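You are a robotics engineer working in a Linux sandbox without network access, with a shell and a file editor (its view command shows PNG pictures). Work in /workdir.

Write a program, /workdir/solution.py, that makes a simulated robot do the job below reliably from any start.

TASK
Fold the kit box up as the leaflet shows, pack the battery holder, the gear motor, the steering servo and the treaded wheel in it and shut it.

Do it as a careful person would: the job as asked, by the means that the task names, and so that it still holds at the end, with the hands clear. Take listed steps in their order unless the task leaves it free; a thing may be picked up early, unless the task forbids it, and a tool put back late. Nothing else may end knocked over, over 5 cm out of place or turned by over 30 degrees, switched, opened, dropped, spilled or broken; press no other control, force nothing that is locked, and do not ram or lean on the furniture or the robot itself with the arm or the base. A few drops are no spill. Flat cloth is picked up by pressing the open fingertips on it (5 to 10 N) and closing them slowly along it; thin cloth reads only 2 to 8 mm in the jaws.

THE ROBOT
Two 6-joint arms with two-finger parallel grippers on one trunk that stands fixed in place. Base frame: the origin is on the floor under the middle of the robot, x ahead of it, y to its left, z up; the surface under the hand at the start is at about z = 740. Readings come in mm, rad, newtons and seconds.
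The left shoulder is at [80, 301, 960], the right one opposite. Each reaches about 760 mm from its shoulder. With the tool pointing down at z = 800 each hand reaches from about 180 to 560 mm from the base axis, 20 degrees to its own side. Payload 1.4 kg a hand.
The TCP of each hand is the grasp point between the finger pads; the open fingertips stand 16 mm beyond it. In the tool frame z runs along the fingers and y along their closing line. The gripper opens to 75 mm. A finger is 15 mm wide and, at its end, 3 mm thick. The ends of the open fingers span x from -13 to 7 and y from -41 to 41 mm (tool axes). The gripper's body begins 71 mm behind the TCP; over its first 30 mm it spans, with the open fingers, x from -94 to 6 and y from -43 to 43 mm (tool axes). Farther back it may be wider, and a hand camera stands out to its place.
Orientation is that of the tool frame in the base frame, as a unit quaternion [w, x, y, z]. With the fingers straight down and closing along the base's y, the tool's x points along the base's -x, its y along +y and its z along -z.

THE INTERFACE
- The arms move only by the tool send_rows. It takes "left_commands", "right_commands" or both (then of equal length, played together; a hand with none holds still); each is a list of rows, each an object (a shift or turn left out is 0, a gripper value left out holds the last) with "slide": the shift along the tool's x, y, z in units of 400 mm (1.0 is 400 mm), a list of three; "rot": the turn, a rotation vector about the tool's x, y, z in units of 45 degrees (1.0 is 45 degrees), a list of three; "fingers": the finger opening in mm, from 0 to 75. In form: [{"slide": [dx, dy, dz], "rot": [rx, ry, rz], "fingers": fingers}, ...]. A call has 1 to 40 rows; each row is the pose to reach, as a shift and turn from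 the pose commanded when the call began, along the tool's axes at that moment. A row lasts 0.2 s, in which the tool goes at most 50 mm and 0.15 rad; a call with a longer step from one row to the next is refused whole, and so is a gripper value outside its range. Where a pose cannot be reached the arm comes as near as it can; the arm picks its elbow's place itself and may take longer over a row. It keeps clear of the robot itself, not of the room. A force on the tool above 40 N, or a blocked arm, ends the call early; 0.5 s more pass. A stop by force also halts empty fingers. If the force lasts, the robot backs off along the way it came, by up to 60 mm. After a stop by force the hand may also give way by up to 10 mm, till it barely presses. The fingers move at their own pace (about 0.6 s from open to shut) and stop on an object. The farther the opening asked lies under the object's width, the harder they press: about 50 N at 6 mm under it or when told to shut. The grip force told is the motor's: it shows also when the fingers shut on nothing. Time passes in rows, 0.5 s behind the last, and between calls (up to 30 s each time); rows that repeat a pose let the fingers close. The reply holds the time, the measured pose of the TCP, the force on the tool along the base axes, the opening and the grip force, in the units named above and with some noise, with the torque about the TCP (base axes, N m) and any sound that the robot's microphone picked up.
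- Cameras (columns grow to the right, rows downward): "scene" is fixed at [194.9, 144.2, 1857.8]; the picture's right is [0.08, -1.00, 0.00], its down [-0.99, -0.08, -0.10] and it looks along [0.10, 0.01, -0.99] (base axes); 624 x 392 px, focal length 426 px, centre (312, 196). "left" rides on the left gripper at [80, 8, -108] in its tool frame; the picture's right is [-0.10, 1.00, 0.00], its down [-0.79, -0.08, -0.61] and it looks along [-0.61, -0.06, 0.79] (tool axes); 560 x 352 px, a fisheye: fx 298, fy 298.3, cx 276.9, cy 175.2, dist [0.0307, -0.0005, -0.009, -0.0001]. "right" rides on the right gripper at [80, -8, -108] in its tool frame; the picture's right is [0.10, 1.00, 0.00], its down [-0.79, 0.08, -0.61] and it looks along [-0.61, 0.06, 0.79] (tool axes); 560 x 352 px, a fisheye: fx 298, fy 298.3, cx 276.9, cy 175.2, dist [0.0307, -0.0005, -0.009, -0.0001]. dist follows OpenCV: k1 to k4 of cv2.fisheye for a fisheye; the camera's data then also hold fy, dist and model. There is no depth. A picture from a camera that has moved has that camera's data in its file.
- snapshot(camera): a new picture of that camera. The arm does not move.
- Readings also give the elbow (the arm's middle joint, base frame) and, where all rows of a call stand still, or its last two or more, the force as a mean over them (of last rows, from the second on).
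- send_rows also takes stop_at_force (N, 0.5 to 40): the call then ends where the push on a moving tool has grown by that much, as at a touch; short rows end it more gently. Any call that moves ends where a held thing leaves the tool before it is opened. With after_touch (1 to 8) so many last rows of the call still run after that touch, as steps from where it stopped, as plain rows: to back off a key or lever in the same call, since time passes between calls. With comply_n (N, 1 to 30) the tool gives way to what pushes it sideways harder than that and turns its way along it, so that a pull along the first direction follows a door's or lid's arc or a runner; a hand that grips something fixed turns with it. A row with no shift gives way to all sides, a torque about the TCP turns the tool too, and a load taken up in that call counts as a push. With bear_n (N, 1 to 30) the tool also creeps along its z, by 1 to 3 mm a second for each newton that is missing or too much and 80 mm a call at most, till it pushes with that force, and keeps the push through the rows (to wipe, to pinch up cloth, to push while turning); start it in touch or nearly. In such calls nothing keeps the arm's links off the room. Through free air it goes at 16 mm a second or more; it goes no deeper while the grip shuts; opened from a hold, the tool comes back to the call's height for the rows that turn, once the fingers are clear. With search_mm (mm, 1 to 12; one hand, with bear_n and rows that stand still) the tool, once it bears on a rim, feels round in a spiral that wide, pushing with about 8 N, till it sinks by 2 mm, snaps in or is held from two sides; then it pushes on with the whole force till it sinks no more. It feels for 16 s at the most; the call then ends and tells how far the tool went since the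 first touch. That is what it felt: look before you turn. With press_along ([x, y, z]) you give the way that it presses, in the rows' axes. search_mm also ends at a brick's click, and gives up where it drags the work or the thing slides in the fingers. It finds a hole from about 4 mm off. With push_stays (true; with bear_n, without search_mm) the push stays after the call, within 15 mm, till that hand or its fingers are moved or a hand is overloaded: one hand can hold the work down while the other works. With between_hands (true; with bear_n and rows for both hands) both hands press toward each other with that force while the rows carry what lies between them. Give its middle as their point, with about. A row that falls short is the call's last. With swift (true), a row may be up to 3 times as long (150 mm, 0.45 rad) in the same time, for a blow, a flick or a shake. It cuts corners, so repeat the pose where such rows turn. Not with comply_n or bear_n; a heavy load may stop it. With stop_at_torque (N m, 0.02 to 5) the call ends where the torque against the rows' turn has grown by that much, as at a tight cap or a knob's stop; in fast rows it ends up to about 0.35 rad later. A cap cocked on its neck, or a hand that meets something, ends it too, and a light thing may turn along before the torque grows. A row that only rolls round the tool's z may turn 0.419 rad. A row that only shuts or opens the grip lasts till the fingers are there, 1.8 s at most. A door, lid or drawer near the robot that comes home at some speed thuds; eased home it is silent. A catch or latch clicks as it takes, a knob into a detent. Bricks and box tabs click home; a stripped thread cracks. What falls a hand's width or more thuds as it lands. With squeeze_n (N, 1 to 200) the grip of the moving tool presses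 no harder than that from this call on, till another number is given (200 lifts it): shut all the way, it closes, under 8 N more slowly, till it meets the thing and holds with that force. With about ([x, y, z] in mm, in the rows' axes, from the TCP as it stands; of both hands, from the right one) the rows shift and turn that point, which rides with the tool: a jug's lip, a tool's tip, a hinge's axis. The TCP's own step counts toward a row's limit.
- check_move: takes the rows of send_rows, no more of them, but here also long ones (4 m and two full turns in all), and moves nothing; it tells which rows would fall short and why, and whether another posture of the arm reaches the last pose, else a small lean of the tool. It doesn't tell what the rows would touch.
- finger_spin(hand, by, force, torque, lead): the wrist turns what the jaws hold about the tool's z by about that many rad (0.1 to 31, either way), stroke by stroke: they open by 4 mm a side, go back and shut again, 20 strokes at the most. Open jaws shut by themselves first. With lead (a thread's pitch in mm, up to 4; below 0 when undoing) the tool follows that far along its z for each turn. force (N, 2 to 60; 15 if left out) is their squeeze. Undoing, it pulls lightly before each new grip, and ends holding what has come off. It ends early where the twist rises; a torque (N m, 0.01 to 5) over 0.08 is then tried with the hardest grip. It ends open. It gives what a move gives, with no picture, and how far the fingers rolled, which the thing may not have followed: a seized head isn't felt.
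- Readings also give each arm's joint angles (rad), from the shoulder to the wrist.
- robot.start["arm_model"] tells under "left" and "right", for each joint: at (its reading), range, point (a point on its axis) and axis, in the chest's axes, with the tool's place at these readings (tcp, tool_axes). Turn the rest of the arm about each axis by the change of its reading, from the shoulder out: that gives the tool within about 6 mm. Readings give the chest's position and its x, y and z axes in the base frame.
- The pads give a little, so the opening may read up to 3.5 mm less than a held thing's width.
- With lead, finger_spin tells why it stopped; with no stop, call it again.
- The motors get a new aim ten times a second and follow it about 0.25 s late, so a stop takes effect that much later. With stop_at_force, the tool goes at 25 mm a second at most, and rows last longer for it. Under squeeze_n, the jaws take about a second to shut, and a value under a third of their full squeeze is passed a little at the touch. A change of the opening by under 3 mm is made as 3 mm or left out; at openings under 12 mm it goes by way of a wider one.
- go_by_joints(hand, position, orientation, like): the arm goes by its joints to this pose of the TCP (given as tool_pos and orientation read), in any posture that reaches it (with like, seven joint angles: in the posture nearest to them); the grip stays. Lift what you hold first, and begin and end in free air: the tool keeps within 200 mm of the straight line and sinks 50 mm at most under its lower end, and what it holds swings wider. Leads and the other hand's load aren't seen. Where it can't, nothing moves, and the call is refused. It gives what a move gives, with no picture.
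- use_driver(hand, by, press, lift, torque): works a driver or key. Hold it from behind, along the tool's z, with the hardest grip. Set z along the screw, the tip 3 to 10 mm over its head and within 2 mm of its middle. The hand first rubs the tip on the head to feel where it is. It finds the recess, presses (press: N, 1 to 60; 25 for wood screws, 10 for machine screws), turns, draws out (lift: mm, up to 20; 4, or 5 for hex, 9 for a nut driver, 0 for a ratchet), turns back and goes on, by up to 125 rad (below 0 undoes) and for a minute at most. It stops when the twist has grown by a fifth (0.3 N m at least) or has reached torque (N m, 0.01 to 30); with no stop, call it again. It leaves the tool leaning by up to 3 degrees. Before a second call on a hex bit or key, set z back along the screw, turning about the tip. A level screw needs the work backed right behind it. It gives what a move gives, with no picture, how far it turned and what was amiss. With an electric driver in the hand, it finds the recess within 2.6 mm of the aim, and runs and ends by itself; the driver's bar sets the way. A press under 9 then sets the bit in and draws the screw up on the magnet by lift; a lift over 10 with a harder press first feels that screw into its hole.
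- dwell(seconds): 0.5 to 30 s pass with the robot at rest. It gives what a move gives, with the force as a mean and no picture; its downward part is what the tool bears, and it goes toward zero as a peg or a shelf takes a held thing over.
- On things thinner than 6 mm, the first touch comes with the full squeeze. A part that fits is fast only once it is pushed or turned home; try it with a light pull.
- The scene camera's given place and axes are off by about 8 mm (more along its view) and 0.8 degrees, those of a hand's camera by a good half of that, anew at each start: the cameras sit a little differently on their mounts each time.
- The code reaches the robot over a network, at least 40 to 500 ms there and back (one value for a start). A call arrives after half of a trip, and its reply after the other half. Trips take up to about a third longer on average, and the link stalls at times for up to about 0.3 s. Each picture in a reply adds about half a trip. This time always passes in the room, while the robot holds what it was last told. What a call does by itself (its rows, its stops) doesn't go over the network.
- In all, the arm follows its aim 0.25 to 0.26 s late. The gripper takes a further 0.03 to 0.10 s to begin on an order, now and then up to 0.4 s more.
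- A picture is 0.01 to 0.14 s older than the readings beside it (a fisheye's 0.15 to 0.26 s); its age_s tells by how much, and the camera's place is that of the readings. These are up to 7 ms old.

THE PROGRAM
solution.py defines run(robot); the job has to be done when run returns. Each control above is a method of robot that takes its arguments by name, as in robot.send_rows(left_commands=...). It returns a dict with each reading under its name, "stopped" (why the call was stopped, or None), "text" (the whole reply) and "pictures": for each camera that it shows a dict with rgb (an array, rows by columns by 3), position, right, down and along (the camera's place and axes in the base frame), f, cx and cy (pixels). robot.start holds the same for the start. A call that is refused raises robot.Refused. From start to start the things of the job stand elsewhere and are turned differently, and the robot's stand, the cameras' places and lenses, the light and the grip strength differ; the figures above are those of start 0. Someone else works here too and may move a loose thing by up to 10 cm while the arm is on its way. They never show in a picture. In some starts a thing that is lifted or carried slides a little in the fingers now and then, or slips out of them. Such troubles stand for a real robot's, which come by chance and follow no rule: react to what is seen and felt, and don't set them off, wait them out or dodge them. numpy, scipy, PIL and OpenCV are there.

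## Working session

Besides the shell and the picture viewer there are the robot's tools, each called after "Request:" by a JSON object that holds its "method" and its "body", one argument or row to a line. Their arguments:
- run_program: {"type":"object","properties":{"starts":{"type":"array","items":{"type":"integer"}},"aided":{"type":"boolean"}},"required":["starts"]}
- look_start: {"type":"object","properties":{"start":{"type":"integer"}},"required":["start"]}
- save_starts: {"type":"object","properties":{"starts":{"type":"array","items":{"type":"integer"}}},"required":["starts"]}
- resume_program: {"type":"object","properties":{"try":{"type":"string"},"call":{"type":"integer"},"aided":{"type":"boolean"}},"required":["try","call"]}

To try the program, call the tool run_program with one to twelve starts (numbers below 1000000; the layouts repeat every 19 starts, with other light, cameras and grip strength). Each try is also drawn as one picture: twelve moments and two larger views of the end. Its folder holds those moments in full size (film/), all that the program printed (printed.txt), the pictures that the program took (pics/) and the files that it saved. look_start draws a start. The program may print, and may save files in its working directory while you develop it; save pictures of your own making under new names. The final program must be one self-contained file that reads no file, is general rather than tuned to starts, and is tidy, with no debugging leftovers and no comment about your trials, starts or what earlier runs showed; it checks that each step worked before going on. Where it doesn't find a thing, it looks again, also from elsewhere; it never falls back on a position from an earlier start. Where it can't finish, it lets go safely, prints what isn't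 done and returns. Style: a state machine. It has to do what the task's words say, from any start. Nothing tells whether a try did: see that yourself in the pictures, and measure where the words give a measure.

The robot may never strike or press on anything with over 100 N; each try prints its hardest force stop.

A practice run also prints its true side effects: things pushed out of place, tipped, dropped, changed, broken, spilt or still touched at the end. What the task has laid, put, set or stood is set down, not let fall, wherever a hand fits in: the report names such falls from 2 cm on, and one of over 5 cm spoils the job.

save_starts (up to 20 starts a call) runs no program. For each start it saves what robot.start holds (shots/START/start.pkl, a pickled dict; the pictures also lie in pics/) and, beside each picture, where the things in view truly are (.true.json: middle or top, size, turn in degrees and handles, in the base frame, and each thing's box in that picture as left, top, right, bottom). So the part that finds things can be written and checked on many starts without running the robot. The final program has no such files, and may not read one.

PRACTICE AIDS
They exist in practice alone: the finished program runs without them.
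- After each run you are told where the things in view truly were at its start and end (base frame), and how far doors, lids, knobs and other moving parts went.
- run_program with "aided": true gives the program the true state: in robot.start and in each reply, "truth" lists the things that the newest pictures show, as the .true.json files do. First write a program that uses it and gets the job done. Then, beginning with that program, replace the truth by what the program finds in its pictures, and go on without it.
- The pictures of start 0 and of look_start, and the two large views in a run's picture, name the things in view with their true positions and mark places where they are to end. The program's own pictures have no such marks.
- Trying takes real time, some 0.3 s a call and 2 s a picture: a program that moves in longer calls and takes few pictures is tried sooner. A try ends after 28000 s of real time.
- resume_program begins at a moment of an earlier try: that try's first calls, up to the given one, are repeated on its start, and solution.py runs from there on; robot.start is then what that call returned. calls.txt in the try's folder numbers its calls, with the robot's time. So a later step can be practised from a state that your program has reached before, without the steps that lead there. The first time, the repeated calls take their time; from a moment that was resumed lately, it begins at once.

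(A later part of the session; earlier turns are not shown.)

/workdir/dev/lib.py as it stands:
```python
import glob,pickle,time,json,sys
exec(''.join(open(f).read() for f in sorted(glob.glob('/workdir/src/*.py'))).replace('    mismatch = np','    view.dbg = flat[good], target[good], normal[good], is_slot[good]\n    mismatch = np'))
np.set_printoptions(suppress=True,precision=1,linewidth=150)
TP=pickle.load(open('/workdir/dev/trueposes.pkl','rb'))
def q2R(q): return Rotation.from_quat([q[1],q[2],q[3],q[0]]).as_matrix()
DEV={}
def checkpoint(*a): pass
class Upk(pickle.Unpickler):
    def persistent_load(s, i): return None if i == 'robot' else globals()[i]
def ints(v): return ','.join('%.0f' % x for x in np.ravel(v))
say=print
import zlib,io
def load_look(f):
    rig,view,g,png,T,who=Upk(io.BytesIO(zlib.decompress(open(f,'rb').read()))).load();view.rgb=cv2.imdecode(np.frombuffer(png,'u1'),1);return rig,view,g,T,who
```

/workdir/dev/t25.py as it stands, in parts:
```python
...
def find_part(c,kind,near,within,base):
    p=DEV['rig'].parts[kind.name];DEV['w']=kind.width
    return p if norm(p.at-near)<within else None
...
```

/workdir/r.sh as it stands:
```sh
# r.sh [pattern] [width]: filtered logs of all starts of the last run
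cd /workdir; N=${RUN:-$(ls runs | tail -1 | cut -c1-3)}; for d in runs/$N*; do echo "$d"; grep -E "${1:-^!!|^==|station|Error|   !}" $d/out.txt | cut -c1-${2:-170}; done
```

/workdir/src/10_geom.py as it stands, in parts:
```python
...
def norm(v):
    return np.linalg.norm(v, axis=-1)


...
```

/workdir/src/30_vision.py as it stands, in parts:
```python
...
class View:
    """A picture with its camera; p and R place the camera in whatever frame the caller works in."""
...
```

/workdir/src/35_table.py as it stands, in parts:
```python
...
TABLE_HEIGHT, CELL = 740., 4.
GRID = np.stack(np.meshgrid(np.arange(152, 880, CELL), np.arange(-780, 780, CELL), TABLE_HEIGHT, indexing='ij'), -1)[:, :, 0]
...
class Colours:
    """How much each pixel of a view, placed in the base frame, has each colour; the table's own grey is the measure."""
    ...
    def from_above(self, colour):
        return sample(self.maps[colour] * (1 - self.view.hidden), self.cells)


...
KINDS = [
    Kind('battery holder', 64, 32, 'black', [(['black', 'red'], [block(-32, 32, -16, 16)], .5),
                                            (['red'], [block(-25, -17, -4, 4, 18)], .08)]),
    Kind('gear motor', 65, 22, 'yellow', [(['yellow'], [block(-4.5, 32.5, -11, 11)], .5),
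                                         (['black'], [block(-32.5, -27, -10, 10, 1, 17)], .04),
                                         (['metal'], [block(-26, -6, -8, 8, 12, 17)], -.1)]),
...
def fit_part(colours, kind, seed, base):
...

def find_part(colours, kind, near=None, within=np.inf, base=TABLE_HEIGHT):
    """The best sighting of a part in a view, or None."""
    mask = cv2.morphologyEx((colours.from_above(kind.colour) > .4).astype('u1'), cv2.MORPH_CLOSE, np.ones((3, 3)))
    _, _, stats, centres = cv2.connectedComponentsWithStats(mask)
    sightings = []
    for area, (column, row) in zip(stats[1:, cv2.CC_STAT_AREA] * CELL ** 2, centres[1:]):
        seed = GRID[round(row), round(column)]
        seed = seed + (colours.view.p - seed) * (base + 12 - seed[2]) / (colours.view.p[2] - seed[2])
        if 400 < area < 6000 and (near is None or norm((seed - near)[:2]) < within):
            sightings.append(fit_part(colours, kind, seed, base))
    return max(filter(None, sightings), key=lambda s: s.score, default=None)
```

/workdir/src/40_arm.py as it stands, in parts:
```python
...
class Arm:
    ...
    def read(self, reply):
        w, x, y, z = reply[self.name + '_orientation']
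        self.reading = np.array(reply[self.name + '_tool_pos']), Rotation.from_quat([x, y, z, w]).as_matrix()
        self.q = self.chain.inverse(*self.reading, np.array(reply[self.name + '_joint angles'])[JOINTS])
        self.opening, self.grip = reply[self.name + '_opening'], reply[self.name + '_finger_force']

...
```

```bash
cd /workdir && ls runs/096_start25/pics | tail -24 | tr '\n' ' '; ls runs/096_start25/st_*; cat dev/mo.py; RUN=096 sh r.sh "^!!|== END|part " 150 | grep -v "^$" | sed -n 1,70p | cut -c1-130 | grep -A14 -E "start(25|26)" | head -40
```

```text
414_left.json 414_left.png 417_left.json 417_left.png 419_right.json 419_right.png 421_right.json 421_right.png 423_right.json 423_right.png 425_right.json 425_right.png 428_right.json 428_right.png 430_right.json 430_right.png 433_right.json 433_right.png 434_scene.json 434_scene.png 435_left.json 435_left.png 436_right.json 436_right.png runs/096_start25/st_l.png
runs/096_start25/st_r.png
runs/096_start25/st_s.png
#!/usr/bin/env python3
# montage: mo.py out cols scale rot files...
import sys,cv2,numpy as np,os
out,cols,sc,rot=sys.argv[1],int(sys.argv[2]),float(sys.argv[3]),int(sys.argv[4])
ims=[]
for f in sys.argv[5:]:
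    im=cv2.imread(f)
    if rot and 'scene' not in f and 'film' not in f: im=np.ascontiguousarray(im[::-1,::-1])
    im=cv2.resize(im,(int(560*sc),int(352*sc)),interpolation=cv2.INTER_CUBIC if sc>1 else cv2.INTER_AREA)
    cv2.putText(im,os.path.basename(f)[:-4],(3,14),0,0.45,(0,255,255),1);ims.append(im)
while len(ims)%cols: ims.append(ims[0]*0)
cv2.imwrite('view/'+out+'.png',np.vstack([np.hstack(ims[i:i+cols]) for i in range(0,len(ims),cols)]))
runs/096_start25
   part gear motor 445,313 moved -1,-3,-0 -6 121 left (180, 0)
   part gear motor 448,313 moved 3,0,0 -1 119 left (180, 0)
!! TROUBLE fold_back the battery holder is not where it was ['bring_to_station', 'lay_aside', 'move_part', 'pick_up'] 
!! TROUBLE pack the battery holder is not where it was ['pack', 'pack_part', 'move_part', 'pick_up'] 
   part battery holder 594,-39 moved 3,3,0 -4 92 right (195, 32)
!! TROUBLE pack the battery holder is not where it was ['pack', 'pack_part', 'lay_aside', 'move_part'] 
runs/096_start26
   part battery holder 583,-64 moved 6,2,-0 0 103 right (0, 22)
!! TROUBLE pack the battery holder is not where it was ['pack', 'pack_part', 'move_part', 'pick_up'] 
   part battery holder 584,-64 moved 3,2,-0 1 103 right (0, 22)
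!! TROUBLE pack the battery holder is not where it was ['pack', 'pack_part', 'move_part', 'pick_up'] 
   part battery holder 582,-63 moved 1,2,-0 1 100 right (0, 32)
!! TROUBLE pack the battery holder is not where it was ['pack', 'pack_part', 'move_part', 'pick_up'] 
runs/096_start29
   part battery holder 639,-196 moved 7,8,0 -6 95 right (150, 32)
   part battery holder 552,-158 moved -87,38,0 3 86 right (150, 32)
   part battery holder 551,-157 moved -1,1,0 1 88 right (180, 12)
   part battery holder 550,-157 moved -1,0,0 0 89 right (180, 12)
   part treaded wheel 358,-275 moved 1,2,0 -0 101 right (75, 0)
   part treaded wheel 358,-274 moved 0,1,0 0 101 right (75, 0)
!! TROUBLE fold_sides a move was cut short ['fold_sides', 'crease_in_stages', 'bend', 'go'] 
```

```bash
cd /workdir && ls runs/096_start26/pics/*.png | tail -22 | xargs -n1 basename | tr '\n' ' '; python3 dev/mo.py b 3 .8 1 $(ls runs/096_start26/pics/*right.png | tail -4 | head -3)  $(ls runs/096_start25/pics/*right.png | tail -4 | head -3)
```

```text
395_left.png 397_right.png 399_right.png 401_right.png 403_right.png 406_right.png 408_right.png 414_right.png 422_left.png 424_left.png 426_left.png 428_left.png 430_right.png 432_right.png 434_right.png 436_right.png 438_right.png 441_right.png 444_right.png 445_scene.png 446_left.png 447_right.png 
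```

View /workdir/view/b.png

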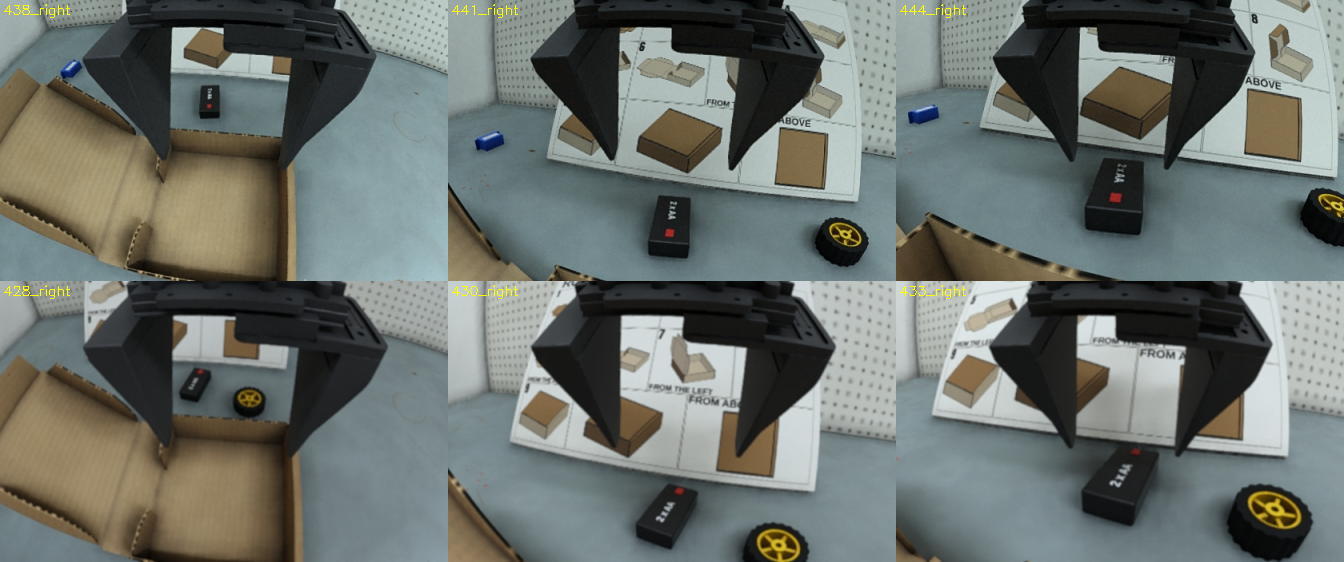

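```bash
cd /workdir && export OMP_NUM_THREADS=1 OPENBLAS_NUM_THREADS=1 && cat > dev/t36.py <<'E'
exec(open('/workdir/dev/lib.py').read())
K=KINDS[int(sys.argv[1])];ims=[]
for f in sys.argv[2:]:
    j=json.load(open(f));j['rgb']=cv2.imread(f[:-4]+'png')[...,::-1];v=View(j);c=Colours(v)
    mask = cv2.morphologyEx((c.from_above(K.colour) > .4).astype('u1'), cv2.MORPH_CLOSE, np.ones((3, 3)))
    st=cv2.connectedComponentsWithStats(mask)[2]
    print(f[-25:],ints(v.p),[a*16 for a in st[1:,4] if a>10],find_part(c,K))
    ims.append(np.dstack([c.maps['table'],c.maps[K.colour]*(1-v.hidden),c.maps['red']])[::-1,::-1]*255)
cv2.imwrite('view/b.png',cv2.resize(np.hstack(ims),None,fx=.6,fy=.6))
E
python3 dev/t36.py 0 runs/096_start26/pics/44[14]_right.json runs/096_start25/pics/43[03]_right.json
```

```text
art26/pics/441_right.json 430,-100,890 [np.int32(3008), np.int32(2320), np.int32(15408), np.int32(4864)] Sighting(at=array([580.7, -59.5, 740. ]), yaw=np.float64(14.25), score=np.float64(0.9669562514659759))
art26/pics/444_right.json 458,-96,836 [np.int32(41856), np.int32(2464)] None
art25/pics/430_right.json 440,-76,889 [np.int32(848), np.int32(3808), np.int32(14192), np.int32(5264)] Sighting(at=array([581.3, -46.6, 740. ]), yaw=np.float64(170.0), score=np.float64(0.8625372054540199))
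art25/pics/433_right.json 465,-59,836 [np.int32(192), np.int32(2160), np.int32(39088)] None[ WARN:0@1.127] global loadsave.cpp:1063 imwrite_ Unsupported depth image for selected encoder is fallbacked to CV_8U.
```

View /workdir/view/b.png

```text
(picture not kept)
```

```bash
cd /workdir && export OMP_NUM_THREADS=1 OPENBLAS_NUM_THREADS=1 && cat dev/ed.py && python3 - <<'E'
exec(open('/workdir/dev/ed.py').read())
s=open('src/35_table.py').read()
i=s.index('def find_part(')
s=s[:i]+'''def find_part(colours, kind, near=None, within=np.inf, base=TABLE_HEIGHT):
    """The best sighting of a part in a view, or None. It is sought at patches of its colour and where it is expected."""
    mask = (colours.from_above(kind.colour) > .4).astype('u1')
    for operation in cv2.MORPH_CLOSE, cv2.MORPH_OPEN:
        mask = cv2.morphologyEx(mask, operation, np.ones((3, 3)))
    _, _, stats, centres = cv2.connectedComponentsWithStats(mask)
    seeds = [] if near is None else [near]
    for area, (column, row) in zip(stats[1:, cv2.CC_STAT_AREA] * CELL ** 2, centres[1:]):
        seed = GRID[round(row), round(column)]
        seed = seed + (colours.view.p - seed) * (base + 12 - seed[2]) / (colours.view.p[2] - seed[2])
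        if 300 < area < 6000 and (near is None or norm((seed - near)[:2]) < within):
            seeds.append(seed)
    return max(filter(None, (fit_part(colours, kind, seed, base) for seed in seeds)), key=lambda s: s.score, default=None)


'''
open('src/35_table.py','w').write(s)
E
grep -n "find_part" src/*.py | cut -c1-200; cat src/44_survey.py; cat dev/t22.py
```

```text
import glob
def path(f): return glob.glob('/workdir/src/%s*'%f)[0] if isinstance(f,int) else f
def sub(f,a,b):
    f=path(f);s=open(f).read(); assert s.count(a)==1,(f,a,s.count(a)); open(f,'w').write(s.replace(a,b))
def cut(f,a,b,new):
    "replace from the start of a up to (not including) b; b None = end"
    f=path(f);s=open(f).read(); assert s.count(a)==1,(f,a,s.count(a)); i=s.index(a);j=len(s) if b is None else s.index(b,i+1); open(f,'w').write(s[:i]+new+s[j:])
src/35_table.py:147:def find_part(colours, kind, near=None, within=np.inf, base=TABLE_HEIGHT):
src/44_survey.py:64:        found = [(part.score - norm(part.at - c.view.p) / 1500, part) for c in colours if (part := find_part(c, kind))]
src/46_parts.py:66:    part = find_part(Colours(HandView(grip.arm)), kind, planned.at, 160, rig.box.origin[2])
src/46_parts.py:163:    inside = {kind.name: part for kind in KINDS if (part := find_part(colours, kind, rig.box.origin, 110, rig.box.origin[2] + 3))}
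# ---------------------------------------------------------------- surveying

# Where a hand looks from: ahead, out to its own side, turned outward by, tilted up by. The first is its place of rest.
LOOKOUTS = [(250, 320, 15, 0), (310, 320, 20, 25), (310, 130, -10, 25), (250, 130, -10, 0)]


def lookout(arm, x, y, yaw, tilt, height=230):
    turn = rot(UP * yaw * arm.side) @ rot(Y * -tilt) @ DOWN
    return arm.box.pose_from_world(vec(x, y * arm.side, TABLE_HEIGHT + height), turn)


def park(arm, at=LOOKOUTS[0]):
    arm.point = FINGERTIPS
    tip, turn = lookout(arm, *at)
    if norm(arm.aim - tip) > 25 or arm.last.fingers < OPEN:
        arm.travel(tip, turn, fingers=OPEN).arrive()
    return arm


def inspect(rig, y, *guesses):
    """Looks at the box from above."""
    park(rig.rear)
    rig.fore.point = FINGERTIPS
    return rig.look(rig.fore.travel(vec(-15, y, 150), DOWN, fingers=OPEN), *guesses)


def poll(views, likenesses):
    """The mean vote of several views on each cell; near and steep views count the most."""
    weights = [norm(GRID - view.in_world().p) ** -4 * (sample(view.hidden, view.project(GRID)) == 0) for view in views]
    votes = [view.vote(likeness) for view, likeness in zip(views, likenesses)]
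    return (np.sum(np.multiply(weights, votes), 0) / (np.sum(weights, 0) + 1e-14)).astype('f4')


def survey(rig, swing, guesses):
    """Looks over the table with both hands, from poses that are turned and raised by swing."""
    views = []
    for arm in sorted(rig.arms, key=lambda arm: -arm.tip[2]):
        park(arm)
    for arm in rig.arms:
        views += [HandView(park(arm, (x, y, yaw + swing, tilt, 230 + swing))) for x, y, yaw, tilt in LOOKOUTS[::-1]]
    DEV['views'] = views
    take_stock(rig, views, guesses)


def take_stock(rig, views, guesses):
    """Finds the box, the parts and the free part of the table."""
    box, colours = rig.box, [Colours(view.in_world()) for view in views]
    card = poll(views, [c.maps['card'] for c in colours])
    *box.origin[:2], box.yaw = search_box(box, card, np.mean([view.p for view in views], 0), np.arange(-90, 270, 5))
    box.mirror = 1 if box.yaw < 90 else -1
    rig.stirred(25, 5)
    shown = [(sample(view.hidden, view.project(box.rim)) == 0).mean() for view in views]
    fitted = set()
    for i in np.argsort(shown)[::-1]:
        if shown[i] > .3:
            with suppress(Trouble):
                fitted.add(rig.learn(views[i], *guesses).arm)
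                views[i].arm.assume(views[i].arm.errors)
    if len(fitted) < 2:
        raise Trouble('the box is not to be seen')
    colours = [Colours(view.in_world()) for view in views]
    free = box.footprint | (poll(views, [c.maps['table'] for c in colours]) > 0)
    for kind in KINDS:
        found = [(part.score - norm(part.at - c.view.p) / 1500, part) for c in colours if (part := find_part(c, kind))]
        if found:
            part = rig.parts[kind.name] = max(found, key=lambda pair: pair[0])[1]
            free |= norm(GRID - part.at) < 45
        elif not is_packed(rig, rig.parts.get(kind.name)):
            rig.parts.pop(kind.name, None)
    rig.free |= free
    rig.table = Table(rig.free)


exec(open('/workdir/dev/lib.py').read())
ims=[];_l=Rig.learn
def learn(rig,v,*g):
    try: return _l(rig,v,*g)
    finally: f=rig.seen[1];o.append('%s%d/%.0f/%.0f'%(v.arm.name[0],f.agreeing,f.share*100,f.cost))
Rig.learn=learn
for f in sorted(glob.glob('/workdir/runs/080*/survey.pkl')):
    rig,views,T=Upk(open(f,'rb')).load();o=[];t0=time.time()
    take_stock(rig,views,[])
    print(int(f.split('start')[1][:2])%19,'%.0fs'%(time.time()-t0),*o,'| box',ints(wrap(rig.box.place-T['box'][[0,1,3]])),*['%s %s/%.0f'%(n.split()[1],ints([*(p.at[:2]-T[n.split()[1]][:2]),wrap(p.yaw-T[n.split()[1]][3],180)]),p.score*100) for n,p in rig.parts.items()])
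    im=np.dstack([(rig.table.maps[1]>0)*90,(rig.table.maps[0]>0)*130,silhouette(cells(rig.box.rim),GRID.shape[:2])*200]).astype('u1')
    for p in rig.parts.values(): cv2.circle(im,tuple(cells(p.at).astype(int).tolist()),5,(255,255,255),-1)
    ims.append(np.pad(im[::-1,::-1],((1,1),(1,1),(0,0)),constant_values=255))
    rig.seen=None;pickle.dump((rig,T),open(f.replace('survey','stock'),'wb'))
cv2.imwrite('/workdir/view/b.png',np.vstack([np.hstack(ims[i:i+3]) for i in range(0,9,3)]))
```

```bash
cd /workdir && grep -nE "^!!|   part |== " runs/096_start37/printed.txt | cut -c1-150 | head -50; cat r.sh
```

```text
# r.sh [pattern] [width]: filtered logs of all starts of the last run
cd /workdir; N=${RUN:-$(ls runs | tail -1 | cut -c1-3)}; for d in runs/$N*; do echo "$d"; grep -E "${1:-^!!|^==|station|Error|   !}" $d/out.txt | cut -c1-${2:-170}; done
```

```bash
cd /workdir && export OMP_NUM_THREADS=1 OPENBLAS_NUM_THREADS=1 && python3 dev/t36.py 0 runs/096_start26/pics/444_right.json runs/096_start25/pics/433_right.json 2>&1 | cut -c1-200; grep -nE "^!!|   part |== " runs/096_start37/out.txt | cut -c1-150 | head -40; python3 dev/t22.py 2>&1 | cut -d'|' -f2 | cut -c1-150
```

```text
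[ WARN:0@0.828] global loadsave.cpp:1063 imwrite_ Unsupported depth image for selected encoder is fallbacked to CV_8U.
art26/pics/444_right.json 458,-96,836 [np.int32(41856), np.int32(2464)] None
art25/pics/433_right.json 465,-59,836 [np.int32(192), np.int32(2160), np.int32(39088)] None
21:   part battery holder 696,-348 moved 7,-1,0 6 88 right (180, 40)
23:   part battery holder 696,-350 moved 0,-1,0 2 93 right (180, 45)
28:   part battery holder 704,-348 moved 8,1,0 -0 78 right (180, 45)
31:   part battery holder 636,-366 moved -68,-18,0 -6 74 right (165, 40)
33:   part battery holder 697,-348 moved 61,19,0 4 82 right (180, 32)
36:   part battery holder 697,-350 moved 0,-2,0 1 92 right (180, 45)
41:   part battery holder 704,-349 moved 7,1,0 -1 83 right (180, 45)
44:   part battery holder 634,-366 moved -70,-18,0 -4 79 right (165, 40)
45:!! TROUBLE fold_sides the battery holder does not stay where it is ['bring_to_station', 'lay_aside', 'move_part'] 
72:   part battery holder 696,-348 moved 12,0,0 4 90 right (180, 40)
74:   part battery holder 697,-348 moved 1,0,0 2 92 right (180, 45)
78:!! TROUBLE fold_sides the battery holder is not where it was ['bring_to_station', 'lay_aside', 'move_part', 'pick_up'] 
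103:   part battery holder 697,-347 moved 11,3,0 -2 90 right (180, 45)
110:   part battery holder 702,-348 moved 4,-1,0 -2 79 right (180, 45)
123:   part gear motor 475,311 moved 2,-3,0 -3 119 left (180, 0)
125:   part gear motor 475,312 moved 0,0,0 1 125 left (180, 0)
134:   part steering servo 625,326 moved 9,0,0 1 74 left (330, 32)
143:   part steering servo 625,323 moved -1,-3,0 -2 69 left (330, 32)
149:!! TROUBLE fold_sides the fingers do not get round the steering servo ['bring_to_station', 'lay_aside', 'move_part', 'pick_up'] 
Traceback (most recent call last):
  File "/workdir/dev/t22.py", line 9, in <module>
    take_stock(rig,views,[])
    ~~~~~~~~~~^^^^^^^^^^^^^^
  File "<string>", line 1105, in take_stock
AttributeError: 'Rig' object has no attribute 'free'
```

```bash
cd /workdir && sed -n '21,31p;126,149p' runs/096_start37/out.txt | cut -c1-220; ls runs/096_start37/pics/*.png | xargs -n1 basename | tr '\n' ' ' | sed 's/.png//g'
```

```text
   part battery holder 696,-348 moved 7,-1,0 6 88 right (180, 40)
#21 r still_there 38,-460,85 e1,-1,2 r0,0,-0 F4,-3,-1 o75 
   part battery holder 696,-350 moved 0,-1,0 2 93 right (180, 45)
#23 r pick_up 70,-446,40 e4,-3,10 r-1,-1,-0 F7,-4,-1 o56 
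#24 pin r
#25 r pick_up 70,-446,40 e0,-1,-2 r0,0,-0 F1,-1,0 o56 
#26 pin r
   part battery holder 704,-348 moved 8,1,0 -0 78 right (180, 45)
#28 r still_there 46,-454,87 e-9,4,-23 r2,3,0 F-8,4,1 o75 
#29 pin r
   part battery holder 636,-366 moved -68,-18,0 -6 74 right (165, 40)
#122 l pick_up 30,249,36 e-1,0,0 r0,0,-0 F1,-1,-0 o46 
#123 l pick_up 30,249,10 e2,0,2 r0,0,0 F0,0,-1 o46 
#124 l pick_up 30,249,10 e0,1,0 r0,0,0 F-1,0,-3 o21/31 
*125 l put_down -104,377,30 e1,0,0 r0,0,0 F0,1,0 o21/30 motor=310,393,774,22,0
*126 l put_down -104,377,10 e0,0,-2 r0,0,0 F-1,0,0 o21/30 motor=309,393,751,22,0
*127 l put_down -104,377,10 e0,1,-2 r0,0,-0 F0,0,-1 o45 motor=309,393,749,22,0
#128 l put_down -104,377,75 e-2,0,-1 r0,0,-0 F0,1,1 o45 
#129 l still_there 152,208,90 e0,-1,2 r0,0,-0 F2,-1,-2 o75 
   part steering servo 625,326 moved 9,0,0 1 74 left (330, 32)
#131 l pick_up 179,224,39 e-9,4,-13 r1,2,-0 F-4,2,1 o75 
#132 pin l
#133 l pick_up 179,224,39 e2,0,4 r0,-1,0 F2,0,-1 o75 
#134 pin l
#135 l pick_up 179,224,39 e-9,3,-17 r1,2,0 F1,0,0 o75 
#136 pin l
#137 l still_there 179,224,39 e-1,1,-3 r0,0,-0 F-3,1,2 o75 
#138 pin l
   part steering servo 625,323 moved -1,-3,0 -2 69 left (330, 32)
#140 l pick_up 178,221,39 e6,-3,15 r-1,-2,0 F5,-2,-0 o75 
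#141 pin l
#142 l pick_up 178,221,39 e-1,0,-4 r0,0,-0 F-4,0,0 o75 
#143 pin l
*144 l pick_up 178,221,13 e-7,2,7 r0,1,-0 F10,-4,-3 o75 servo=612,321,749,89,0
!! TROUBLE fold_sides the fingers do not get round the steering servo ['bring_to_station', 'lay_aside', 'move_part', 'pick_up'] 
000_left 000_right 000_scene 005_left 007_left 010_left 012_left 014_right 017_right 019_right 022_right 025_right 027_right 033_right 036_right 039_right 042_right 048_right 052_right 063_left 065_left 067_left 070_left 073_right 076_right 078_right 080_right 083_right 085_right 089_right 099_left 101_left 104_left 106_left 108_right 110_right 113_right 115_right 118_right 125_right 140_left 143_left 153_left 163_left 169_scene 170_left 171_right 
```

```bash
cd /workdir && cat src/40_arm.py
```

```text
# ---------------------------------------------------------------- moving

JOINTS = [0, 1, 3, 4, 5, 6]
STIFFNESS = vec(80, 80, 80, 10, 10, 10) * 1000      # N mm per rad
FRICTION_LAG = np.radians([.25, .6, .4, .3, .4, .3])
USUAL_POSTURE = vec(.6, .8, 1.6, .75, 1.57, 0)
FINGERTIPS = vec(1, 0, 16)
OPEN, FULL_SQUEEZE = 75, 200
# Balls round the hand (x, y, z, radius in the tool frame); the first four ride on the fingers.
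HAND_BALLS = np.array([[1, 2, 10, 6], [1, -2, 10, 6], [-10, 6, -42, 19], [-10, -6, -42, 19],
                       [-70, 30, -80, 22], [-70, -30, -80, 22], [-10, 28, -90, 22], [-10, -28, -90, 22],
                       [95, 0, -112, 22], [37, 0, -111, 12], [-46, 0, -132, 35.]])
BALL_SPREAD = np.outer([.5, -.5, .5, -.5] + [0] * 7, Y)
RADII = np.r_[HAND_BALLS[:, 3], 48, 59, 35, 35]     # with the wrist and the forearm
PLATE_FRONT, PLATE_HEIGHT = 170, 810                # the plate that both arms stand on

Row = namedtuple('Row', 'aim lag command load fingers')


class Chain:
    """Kinematics of one arm."""

    def __init__(self, model, chest):
        self.home, self.limits = np.array(model['at'])[JOINTS], np.array(model['range'])[JOINTS]
        self.points, axes = np.array(model['point'])[JOINTS] + chest, np.array(model['axis'])[JOINTS]
        self.axes = axes / norm(axes)[:, None]
        self.tcp, self.tool = np.array(model['tcp']) + chest, nearest_rotation(model['tool_axes'])

    def forward(self, q):
        """Place and axes of the tool, then a point and the axis of each joint."""
        R, t, points, axes = np.eye(3), np.zeros(3), [], []
        for point, axis, angle in zip(self.points, self.axes, np.degrees(q - self.home)):
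            points.append(R @ point + t)
            axes.append(R @ axis)
            Q = rot(axis * angle)
            t, R = t + R @ (point - Q @ point), R @ Q
        return R @ self.tcp + t, R @ self.tool, np.array(points), np.array(axes)

    def jacobian(self, q, point=None):
        p, _, points, axes = self.forward(q)
        return np.vstack([np.cross(axes, (p if point is None else point) - points).T, axes.T])

    def margin(self, q):
        return min((q - self.limits[:, 0]).min(), (self.limits[:, 1] - q).min())

    def inverse(self, p, R, q):
        scale = np.repeat([1 / 200, 1], 3)
        for _ in range(40):
            p1, R1, points, axes = self.forward(q)
            miss = np.r_[p - p1, np.radians(unrot(R @ R1.T))] * scale
            if miss @ miss < 1e-8:
                return q
            J = np.vstack([np.cross(axes, p1 - points).T, axes.T]) * scale[:, None]
            dq = np.linalg.solve(J.T @ J + 1e-4 * np.eye(6), J.T @ miss)
            q = q + dq * min(1, .4 / np.abs(dq).max())
        raise NoWay('a pose is out of reach')


class Arm:
    """Plans rows for one soft arm. They lead the aim by the joints' friction and by the load that is wanted."""
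    carrying = None     # the pose at which the part in the fingers was taken

    def __init__(self, rig, name, start):
        self.rig, self.box, self.name = rig, rig.box, name
        self.chain = Chain(start['arm_model'][name], np.array(start['chest position']))
        self.side = np.sign(self.chain.points[0, 1])
        self.assume(np.zeros(9))
        self.read(start)
        self.commanded = self.reading
        self.sent = Row(self.q, np.zeros(6), self.q, np.zeros(6), OPEN)
        self.rows = []
        self.sag, self.friction = np.zeros(6), FRICTION_LAG
        self.point, self.squeeze = FINGERTIPS, FULL_SQUEEZE
        view, (p, R) = View(start['pictures'][name]), self.reading
        self.mount = R.T @ (view.p - p), R.T @ view.R
        self.mount_fits = []

    def assume(self, errors):
        """Sets the hidden errors: an offset for each joint (degrees) and the tool's shift in the usual posture."""
        self.errors, self.joint_error, self.twist = errors, np.radians(errors[:6]), np.eye(3)
        self.shift = errors[6:] - self.chain.jacobian(USUAL_POSTURE)[:3] @ self.joint_error

    def read(self, reply):
        w, x, y, z = reply[self.name + '_orientation']
        self.reading = np.array(reply[self.name + '_tool_pos']), Rotation.from_quat([x, y, z, w]).as_matrix()
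        self.q = self.chain.inverse(*self.reading, np.array(reply[self.name + '_joint angles'])[JOINTS])
        self.opening, self.grip = reply[self.name + '_opening'], reply[self.name + '_finger_force']

    def pin(self, pose):
        """Commands a pose outright. Rows count from the pose last commanded, which a stop leaves unknown."""
        self.commanded = p, R = pose
        with suppress(self.rig.robot.Refused):
            self.rig.robot.go_by_joints(hand=self.name, position=p.tolist(), like=np.insert(self.q, 2, 0).tolist(),
                                        orientation=np.roll(Rotation.from_matrix(R).as_quat(), 1).tolist())

    def halt(self, q, command):
        """Drops the queue and takes the arm to stand at these joint readings with no load wanted."""
        self.q, self.rows, self.sent = q, [], Row(q, np.zeros(6), command, np.zeros(6), self.sent.fingers)

    @property
    def other(self):
        return next(arm for arm in self.rig.arms if arm is not self)

    @property
    def last(self):
        return self.rows[-1] if self.rows else self.sent

    def world_pose(self, q):
        """Where the tool truly is at these joint readings."""
        p, R = self.chain.forward(q + self.joint_error)[:2]
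        return p + self.shift, self.twist @ R

    def pose(self, q=None):
        """The working point and the tool's axes in the box frame, as measured or at the given joint readings."""
        p, R = self.world_pose(self.q if q is None else q)
        turn = self.box.axes.T @ R * [1, self.box.mirror, 1]
        return self.box.from_world(p) + turn @ self.point, turn

    @property
    def tip(self):
        return self.pose()[0]

    @property
    def aim(self):
        return self.pose(self.last.aim)[0]

    def solve(self, tip, turn, near=None):
        """Joint readings that bring the working point to a pose in the box frame."""
        p = self.box.to_world(tip - turn @ self.point) - self.shift
        R = self.twist.T @ self.box.axes @ turn * [1, self.box.mirror, 1]
        if near is None:
            bearing = np.arctan2(*(p - self.chain.points[0])[1::-1])
            roll = (bearing - np.arctan2(-R[1, 0], -R[0, 0]) + np.pi) % (2 * np.pi) - np.pi
            near = np.r_[bearing * self.chain.axes[0, 2], USUAL_POSTURE[1:5], roll * self.chain.axes[0, 2]]
        q = self.chain.inverse(p, R, near + self.joint_error) - self.joint_error
        if self.chain.margin(q) < .02 + .025 * self.rig.caution:
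            raise NoWay('a pose is beyond the joints of the %s arm' % self.name)
        return q

    def reaches(self, tip, turn, fingers=0, spare=1.):
        """Whether the arm has room to spare at this pose, so that it can also push there."""
        try:
            q = self.solve(tip, turn)
        except NoWay:
            return False
        return (self.chain.margin(q) > .08 * spare and q[2] > .3 * spare
                and self.off_plate(self.balls(q, fingers)) > 15 * spare and self.room(q, fingers) > 8 * spare)

    @staticmethod
    def off_plate(balls):
        return (norm(np.maximum([balls[:, 0] - PLATE_FRONT, abs(balls[:, 2] - PLATE_HEIGHT) - 20], 0).T) - RADII).min()

    def balls(self, q, fingers=0):
        p, R, joints, _ = self.chain.forward(q)
        forearm = [joints[3] + (joints[2] - joints[3]) * share for share in (0, .25, .5)]
        return np.vstack([p + (HAND_BALLS[:, :3] + BALL_SPREAD * fingers) @ R.T, joints[4], *forearm])

    def true_balls(self, q, fingers=0):
        return self.balls(q + self.joint_error, fingers) + self.shift

    def room(self, q, fingers):
        return (self.rig.table.room(self.true_balls(q, fingers)) - RADII).min()

    def clearance(self, row):
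        """Room between this arm and the rest of the robot, as aimed and as commanded, or the things round the table."""
        gaps, other = [self.room(row.aim, row.fingers) - 4 * self.rig.caution], self.other.last
        for q, other_q in (row.aim, other.aim), (row.command, other.command):
            mine, theirs = self.balls(q, row.fingers), self.other.balls(other_q, other.fingers)
            gaps += [(norm(mine[:, None] - theirs) - RADII[:, None] - RADII).min(), self.off_plate(mine)]
        return min(gaps)

    def add(self, aim, load, fingers):
        """Queues the command that should bring the joints to these readings under this load."""
        last = self.last
        p, R = self.chain.forward(aim)[:2]
        lag = np.clip(last.lag + (aim - last.aim) * 4 / FRICTION_LAG, -1, 1)
        give = load @ self.chain.jacobian(aim, p + R @ (self.point * [1, self.box.mirror, 1])) / STIFFNESS
        command = np.clip(aim + lag * self.friction + self.sag + give, *(self.chain.limits + [.01, -.01]).T)
        row = Row(aim, lag, command, load, fingers)
        room = self.clearance(row)
        if room < 2 * self.rig.caution - 2 and room < self.clearance(last):
            raise NoWay('the %s arm would meet something' % self.name)
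        if self.rig.caution and np.degrees(aim[2]) < (35 if norm(load[:3]) > 14 else 15) + 5 * self.rig.caution:
            raise NoWay('the %s arm would be stretched too far' % self.name)
        self.rows += self.bridge(last.command, row)

    def bridge(self, command, row):
        """As many rows as it takes to get from a command to a row."""
        (p0, R0), (p1, R1) = self.chain.forward(command)[:2], self.chain.forward(row.command)[:2]
        count = int(max(norm(p1 - p0) / 45, norm(unrot(R1 @ R0.T)) / 7.7)) + 1
        return [row._replace(command=command + (row.command - command) * (i + 1) / count) for i in range(count)]

    def to(self, tip=None, turn=None, push=NOTHING, torque=NOTHING, fingers=None, step=30):
        """Queues a straight move, during which the load on the working point changes to the one given."""
        first = self.last
        tip0, turn0 = self.pose(first.aim)
        shift = NOTHING if tip is None else tip - tip0
        swing = NOTHING if turn is None else unrot(turn @ turn0.T)
        load = np.r_[self.box.axes @ push, self.box.axes @ torque * self.box.mirror] - first.load
        spread = 0 if fingers is None else fingers - first.fingers
        count = max(norm(shift) / step, norm(shift) / 42 + norm(swing) / 6.3 + norm(load / [4, 4, 8, 1e3, 1e3, 1e3]))
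        count = max(1, int(np.ceil(count - 1e-3)))
        for share in np.arange(1, count + 1) / count:
            aim = self.solve(tip0 + shift * share, rot(swing * share) @ turn0, self.last.aim)
            self.add(aim, first.load + load * share, first.fingers + spread * share)
        return self

    def by(self, shift, **how):
        return self.to(self.aim + shift, **how)

    def touch_down(self, height):
        """Queues a gentle landing from this height, which also finds a surface that lies a little lower."""
        return self.by(-height * UP, step=4).to(push=-1.5 * UP).to(push=-3 * UP).to(push=-5 * UP).wait(1)

    def wait(self, rows, fingers=None):
        self.rows += [self.last if fingers is None else self.last._replace(fingers=fingers)] * rows
        return self

    def encode(self, rows):
        (p0, R0), poses = self.commanded, [self.chain.forward(row.command)[:2] for row in rows]
        return [dict(slide=(R0.T @ (p - p0) / 400).tolist(), rot=(unrot(R0.T @ R) / 45).tolist(),
                     fingers=float(np.clip(row.fingers, 0, OPEN))) for row, (p, R) in zip(rows, poses)]

    def go(self, squeeze=None):
        self.squeeze = squeeze or self.squeeze
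        self.rig.play()
        return self

    def sweep(self, goal, fingers):
        """Queues a move by the joints, which has to keep the hand and its load clear of the table and the box."""
        start, card = self.last.aim, self.box.rim
        for share in steps(0, 1, min(1, 32 / (norm(self.balls(goal) - self.balls(start)).max() + 1))):
            q = start + (goal - start) * share
            balls = self.true_balls(q, fingers)
            gaps = [norm(balls[:, None] - card).min(1) - RADII, balls[:, 2] - RADII - self.box.origin[2] - 20]
            if self.carrying:
                gaps.append(balls[:2, 2].mean() - 9 - card[norm((card - balls[:2].mean(0))[:, :2]) < 48, 2])
            if np.concatenate(gaps).min() < 12:
                raise NoWay('the %s hand would brush the box' % self.name)
            self.add(q, np.zeros(6), fingers)

    def over(self, tip, turn, height):
        """A place at a height over another, drawn in toward the shoulder as far as the arm's reach demands."""
        inward, rise = (self.box.from_world(self.chain.points[0]) - tip) * [1, 1, 0], max(0, height - tip[2])
        for slope in 0, .25, .5, .9:
            with suppress(NoWay):
                self.solve(place := tip + (UP + inward / norm(inward) * slope) * rise, turn)
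                return place
        raise NoWay('the %s hand cannot rise there' % self.name)

    def travel(self, tip, turn, fingers=None, above=70):
        """Queues the way to a pose: up, across and down, as low as is free."""
        fingers = self.last.fingers if fingers is None else fingers
        start, kept = self.pose(self.last.aim), list(self.rows)
        for height in range(above, 280, 35):
            try:
                if start[0][2] < height:
                    self.to(self.over(*start, height))
                self.sweep(self.solve(self.over(tip, turn, height), turn), fingers)
                return self.to(tip)
            except NoWay as why:
                DEV.setdefault('whys', []).append((height, str(why)))
                self.rows = list(kept)
        raise NoWay('the %s arm finds no way to a pose' % self.name)

    def anchor(self):
        """Takes the fingers to be at their aim: under load the joint readings drift though the fingertips stay."""
        (p, R), (p1, R1) = self.world_pose(self.q), self.world_pose(self.sent.aim)
        self.shift, self.twist = self.shift + p1 - p, R1 @ R.T @ self.twist
        self.sent = self.sent._replace(aim=self.q)

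    def follow(self, way, marks, size, within=5., tries=3):
        """Follows way(value) = (place, axes, push, opening); at each mark it mends the push till the hand is there."""
        extra = NOTHING
        for first, mark in zip(marks, marks[1:]):
            for values in [steps(first, mark, size)] + [[mark]] * (tries - 1):
                for tip, turn, push, fingers in map(way, values):
                    self.to(tip, turn, push + extra, fingers=fingers)
                self.go()
                p, R = self.chain.forward(self.q)[:2]
                J = self.box.axes.T @ self.chain.jacobian(self.q, p + R @ self.point)[:3]
                extra = extra + 1.3 * np.linalg.solve(J / STIFFNESS @ J.T + 2 * np.eye(3), self.aim - self.tip)
                extra = np.clip(extra, -8, 8)
                if norm(self.aim - self.tip) < within:
                    break
            if norm(self.aim - self.tip) > within + 10:
                raise Trouble('the %s hand is held up' % self.name)
        return self

    def arrive(self):
        """Plays the queue, which ends in free air, and learns from the miss how the joints sag and stick."""
        if self.rows:
            self.wait(1).go()
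            if abs(self.sent.aim - self.q).max() > .015 or abs(self.sag).max() > .008:
                self.pin(self.commanded)
            miss = np.clip(self.sent.aim - self.q, -.01, .01) * (abs(self.sent.lag) > .9)
            self.sag = np.clip(self.sag + miss * .25, -.015, .015)
            self.friction = np.clip(self.friction + miss * self.sent.lag * .25, 0, .02)
        return self

    def settle(self, within=1.8):
        """Arrives, and goes again while the hand is off to one side."""
        for _ in range(3):
            goal = self.arrive().sent
            if norm((self.tip - self.aim)[:2]) < within:
                break
            self.sent = goal._replace(aim=self.q)
            self.add(goal.aim, goal.load, goal.fingers)
        return self

    def creep(self, tip, way):
        """Closes in on a place in ever shorter moves that all go one way, so that no joint has to turn back."""
        self.to(tip - 4 * way, step=6).wait(1).go()
        for _ in range(4):
            if (gap := (tip - self.tip) @ way) > .5:
                self.by(way * min(.8 * gap, 4)).wait(1).go()
        return self


class HandView(View):
    """A new picture from a hand, with both arms masked."""

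    def __init__(self, arm):
        arm.arrive().assume(arm.errors)
        super().__init__(arm.rig.robot.snapshot(camera=arm.name)['pictures'][arm.name])
        self.arm, self.q, (self.p, self.R), other = arm, arm.q, arm.mount, arm.other
        if arm.opening > OPEN - 2 and len(arm.mount_fits) < 9:
            fix = fit_mount(self, OPEN)
            arm.mount_fits += [] if fix is None else [fix]
        for body in hand_bodies(arm.opening):
            self.from_tool(NOTHING, np.eye(3)).hide(body)
        self.in_world()
        p, R = other.world_pose(other.q)
        for body in hand_bodies(other.opening):
            self.hide(p + body @ R.T, 8)
        for centre, radius in zip(other.balls(other.q)[8:], RADII[8:]):
            self.hide(centre + np.vstack([np.eye(3), -np.eye(3)]) * radius * 1.3, 8)

    @property
    def mount(self):
        fix = np.median(self.arm.mount_fits or [np.zeros(6)], 0)
        return self.arm.mount[0] + fix[:3], rot(fix[3:]) @ self.arm.mount[1]

    def from_tool(self, p, R):
        self.p, self.R = p + R @ self.mount[0], R @ self.mount[1]
        return self

    def in_world(self):
        return self.from_tool(*self.arm.world_pose(self.q))

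    def in_box(self):
        box, (p, R) = self.arm.box, self.arm.world_pose(self.q)
        return self.from_tool(box.from_world(p), box.axes.T @ R)

    def vote(self, likeness):
        """A likeness between 0 and 1 for each pixel, as a vote between -1 and 1 for each cell of the table."""
        return sample((2 * likeness - 1) * (1 - self.hidden), self.in_world().project(GRID))


class Rig:
    """The robot with its cameras. A Kalman filter tracks the box's place and the hidden errors of both arms."""
    heard, caution = '', 0

    def __init__(self, robot):
        self.robot, self.box, self.table = robot, Box(), Table(np.ones(GRID.shape[:2]))
        self.parts, self.free = {}, np.zeros(GRID.shape[:2], 'u1')
        self.arms = [Arm(self, name, robot.start) for name in ('left', 'right')]
        self.spread = np.diag(np.r_[15, 15, 1.5, 2, [.7, 1, 1.5, 3, 1.5, 1.5, 6, 6, 4] * 2] ** 2.)

    @property
    def rear(self):
        """The arm on the lid's side."""
        return self.arms[self.box.mirror < 0]

    @property
    def fore(self):
        return self.rear.other

    def play(self):
        """Sends the queued rows of both arms together."""
        while any(arm.rows for arm in self.arms):
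            count = min(40, max(len(arm.rows) for arm in self.arms))
            batch = {arm: (arm.rows + [arm.last] * count)[:count] for arm in self.arms if arm.rows}
            reply = self.robot.send_rows(squeeze_n=min(arm.squeeze for arm in batch),
                                         **{arm.name + '_commands': arm.encode(rows) for arm, rows in batch.items()})
            self.heard += reply['text']
            for arm, rows in batch.items():
                arm.rows, arm.sent = arm.rows[count:], rows[-1]
                arm.commanded = arm.chain.forward(arm.sent.command)[:2]
            for arm in self.arms:
                arm.read(reply)
                if reply['stopped'] or arm.name + ' hand out of reach' in reply['text']:
                    arm.pin(arm.reading)
            if 'left the tool' in (reply['stopped'] or '') and not any(arm.carrying for arm in self.arms):
                # Card that gives way in the fingers reads like a thing that was lost, so the move is taken up again.
                done = np.clip(int(re.search(r'row (\d+)', reply['text'] + ' row 40')[1]), 1, count) - 1
                for arm in self.arms:
                    rows = batch.get(arm, [arm.sent] * count)[done:]
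                    arm.rows = arm.bridge(arm.q, rows[0]) + rows[1:] + arm.rows
            elif reply['stopped'] or 'out of reach' in reply['text']:
                for arm in self.arms:
                    arm.halt(arm.q, arm.chain.inverse(*arm.commanded, arm.q))
                raise Trouble('a move was cut short')

    def check(self, holds, failure):
        if not holds:
            raise Trouble(failure)

    def stirred(self, shift=6., turn=2.):
        """Notes that the box may have been pushed by about this much."""
        self.spread[[0, 1, 3], [0, 1, 3]] += vec(shift, shift, turn) ** 2

    def sensitivity(self, view):
        """How the pose of a view's hand in the box frame depends on the filter's state."""
        box, arm = self.box, view.arm
        H, first, J = np.zeros((6, 22)), 4 + 9 * self.arms.index(arm), arm.chain.jacobian(view.q)
        H[:3, :3] = -np.eye(3)
        H[:, 3] = -np.r_[np.radians(np.cross(UP, arm.world_pose(view.q)[0] - box.origin)), UP]
        H[:, first:first + 6] = np.vstack([np.radians(J - arm.chain.jacobian(USUAL_POSTURE))[:3], J[3:]])
        H[:3, first + 6:first + 9] = np.eye(3)
        return block_diag(box.axes, box.axes * box.mirror).T @ H

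    def prior(self, view):
        H = self.sensitivity(view)
        return H @ self.spread @ H.T + np.diag(np.repeat([2., .6], 3) ** 2)

    def fit(self, view, place, reach, guess):
        """The fit that begins with the box at this place and with the crease angles of this guess."""
        box, tool = self.box, view.arm.world_pose(view.q)[0]
        pivot = box.from_world(tool)
        move = np.r_[box.moved(place).from_world(tool) - pivot, UP * (box.yaw - place[2]) * box.mirror]
        return fit_box(view.in_box(), {**box.angles, **guess}, box.doubt, pivot, self.prior(view), reach, move)

    def best_fit(self, view, place, guesses):
        """A guess has to fit clearly better than what is expected."""
        fits = [(self.fit(view, place, reach, guess), 12 * bool(guess)) for reach, guess in product((8, 32), ({}, *guesses))]
        return min(fits, key=lambda pair: pair[0].cost + pair[1])[0]

    def search(self, view, guesses):
        """The best fit, also if the box has been moved or has slid; the filter then is the less sure of its place."""
        box, sure = self.box, self.spread
        fit, spread = self.best_fit(view, box.place, guesses), sure
        card = view.vote(view.card) * (self.table.maps[0] > 0)
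        slides = sorted(product(range(-32, 33, 16), range(-32, 33, 16), [0]), key=norm)[1:]
        for place in [search_box(box, card, view.p, box.yaw + np.arange(-45, 46, 5)), *box.place + slides]:
            self.spread = sure.copy()
            self.stirred(norm((place - box.place)[:2]), abs(place[2] - box.yaw) + 3)
            moved = self.best_fit(view, place, guesses)
            if moved.cost < fit.cost - 25 and moved.agreeing > fit.agreeing:
                fit, spread = moved, self.spread
            if fit.share > .7:
                break
        self.spread = spread
        return fit

    def learn(self, view, *guesses):
        """Measures the box in a view. Guesses are other crease angles that it may have."""
        box, arm, fit = self.box, view.arm, self.search(view, guesses)
        self.seen = view, fit
        if fit.share < .5 or fit.agreeing < 25:
            raise Trouble('the box does not look as it should')
        box.angles, box.doubt, prior = fit.angles, fit.doubt, self.prior(view)
        gain = self.spread @ self.sensitivity(view).T @ np.linalg.inv(prior)
        change, self.spread = gain @ fit.move, self.spread - gain @ (prior - fit.spread) @ gain.T
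        box.origin, box.yaw = box.origin + change[:3], box.yaw + change[3]
        for each, errors in zip(self.arms, change[4:].reshape(2, 9)):
            each.assume(each.errors + errors)
        (p, R), seen = arm.world_pose(view.q), box.axes @ fit.R @ view.mount[1].T
        arm.shift, arm.twist = arm.shift + box.to_world(fit.p) - seen @ view.mount[0] - p, seen @ R.T
        return view

    def look(self, arm, *guesses):
        return self.learn(HandView(arm), *guesses)
```

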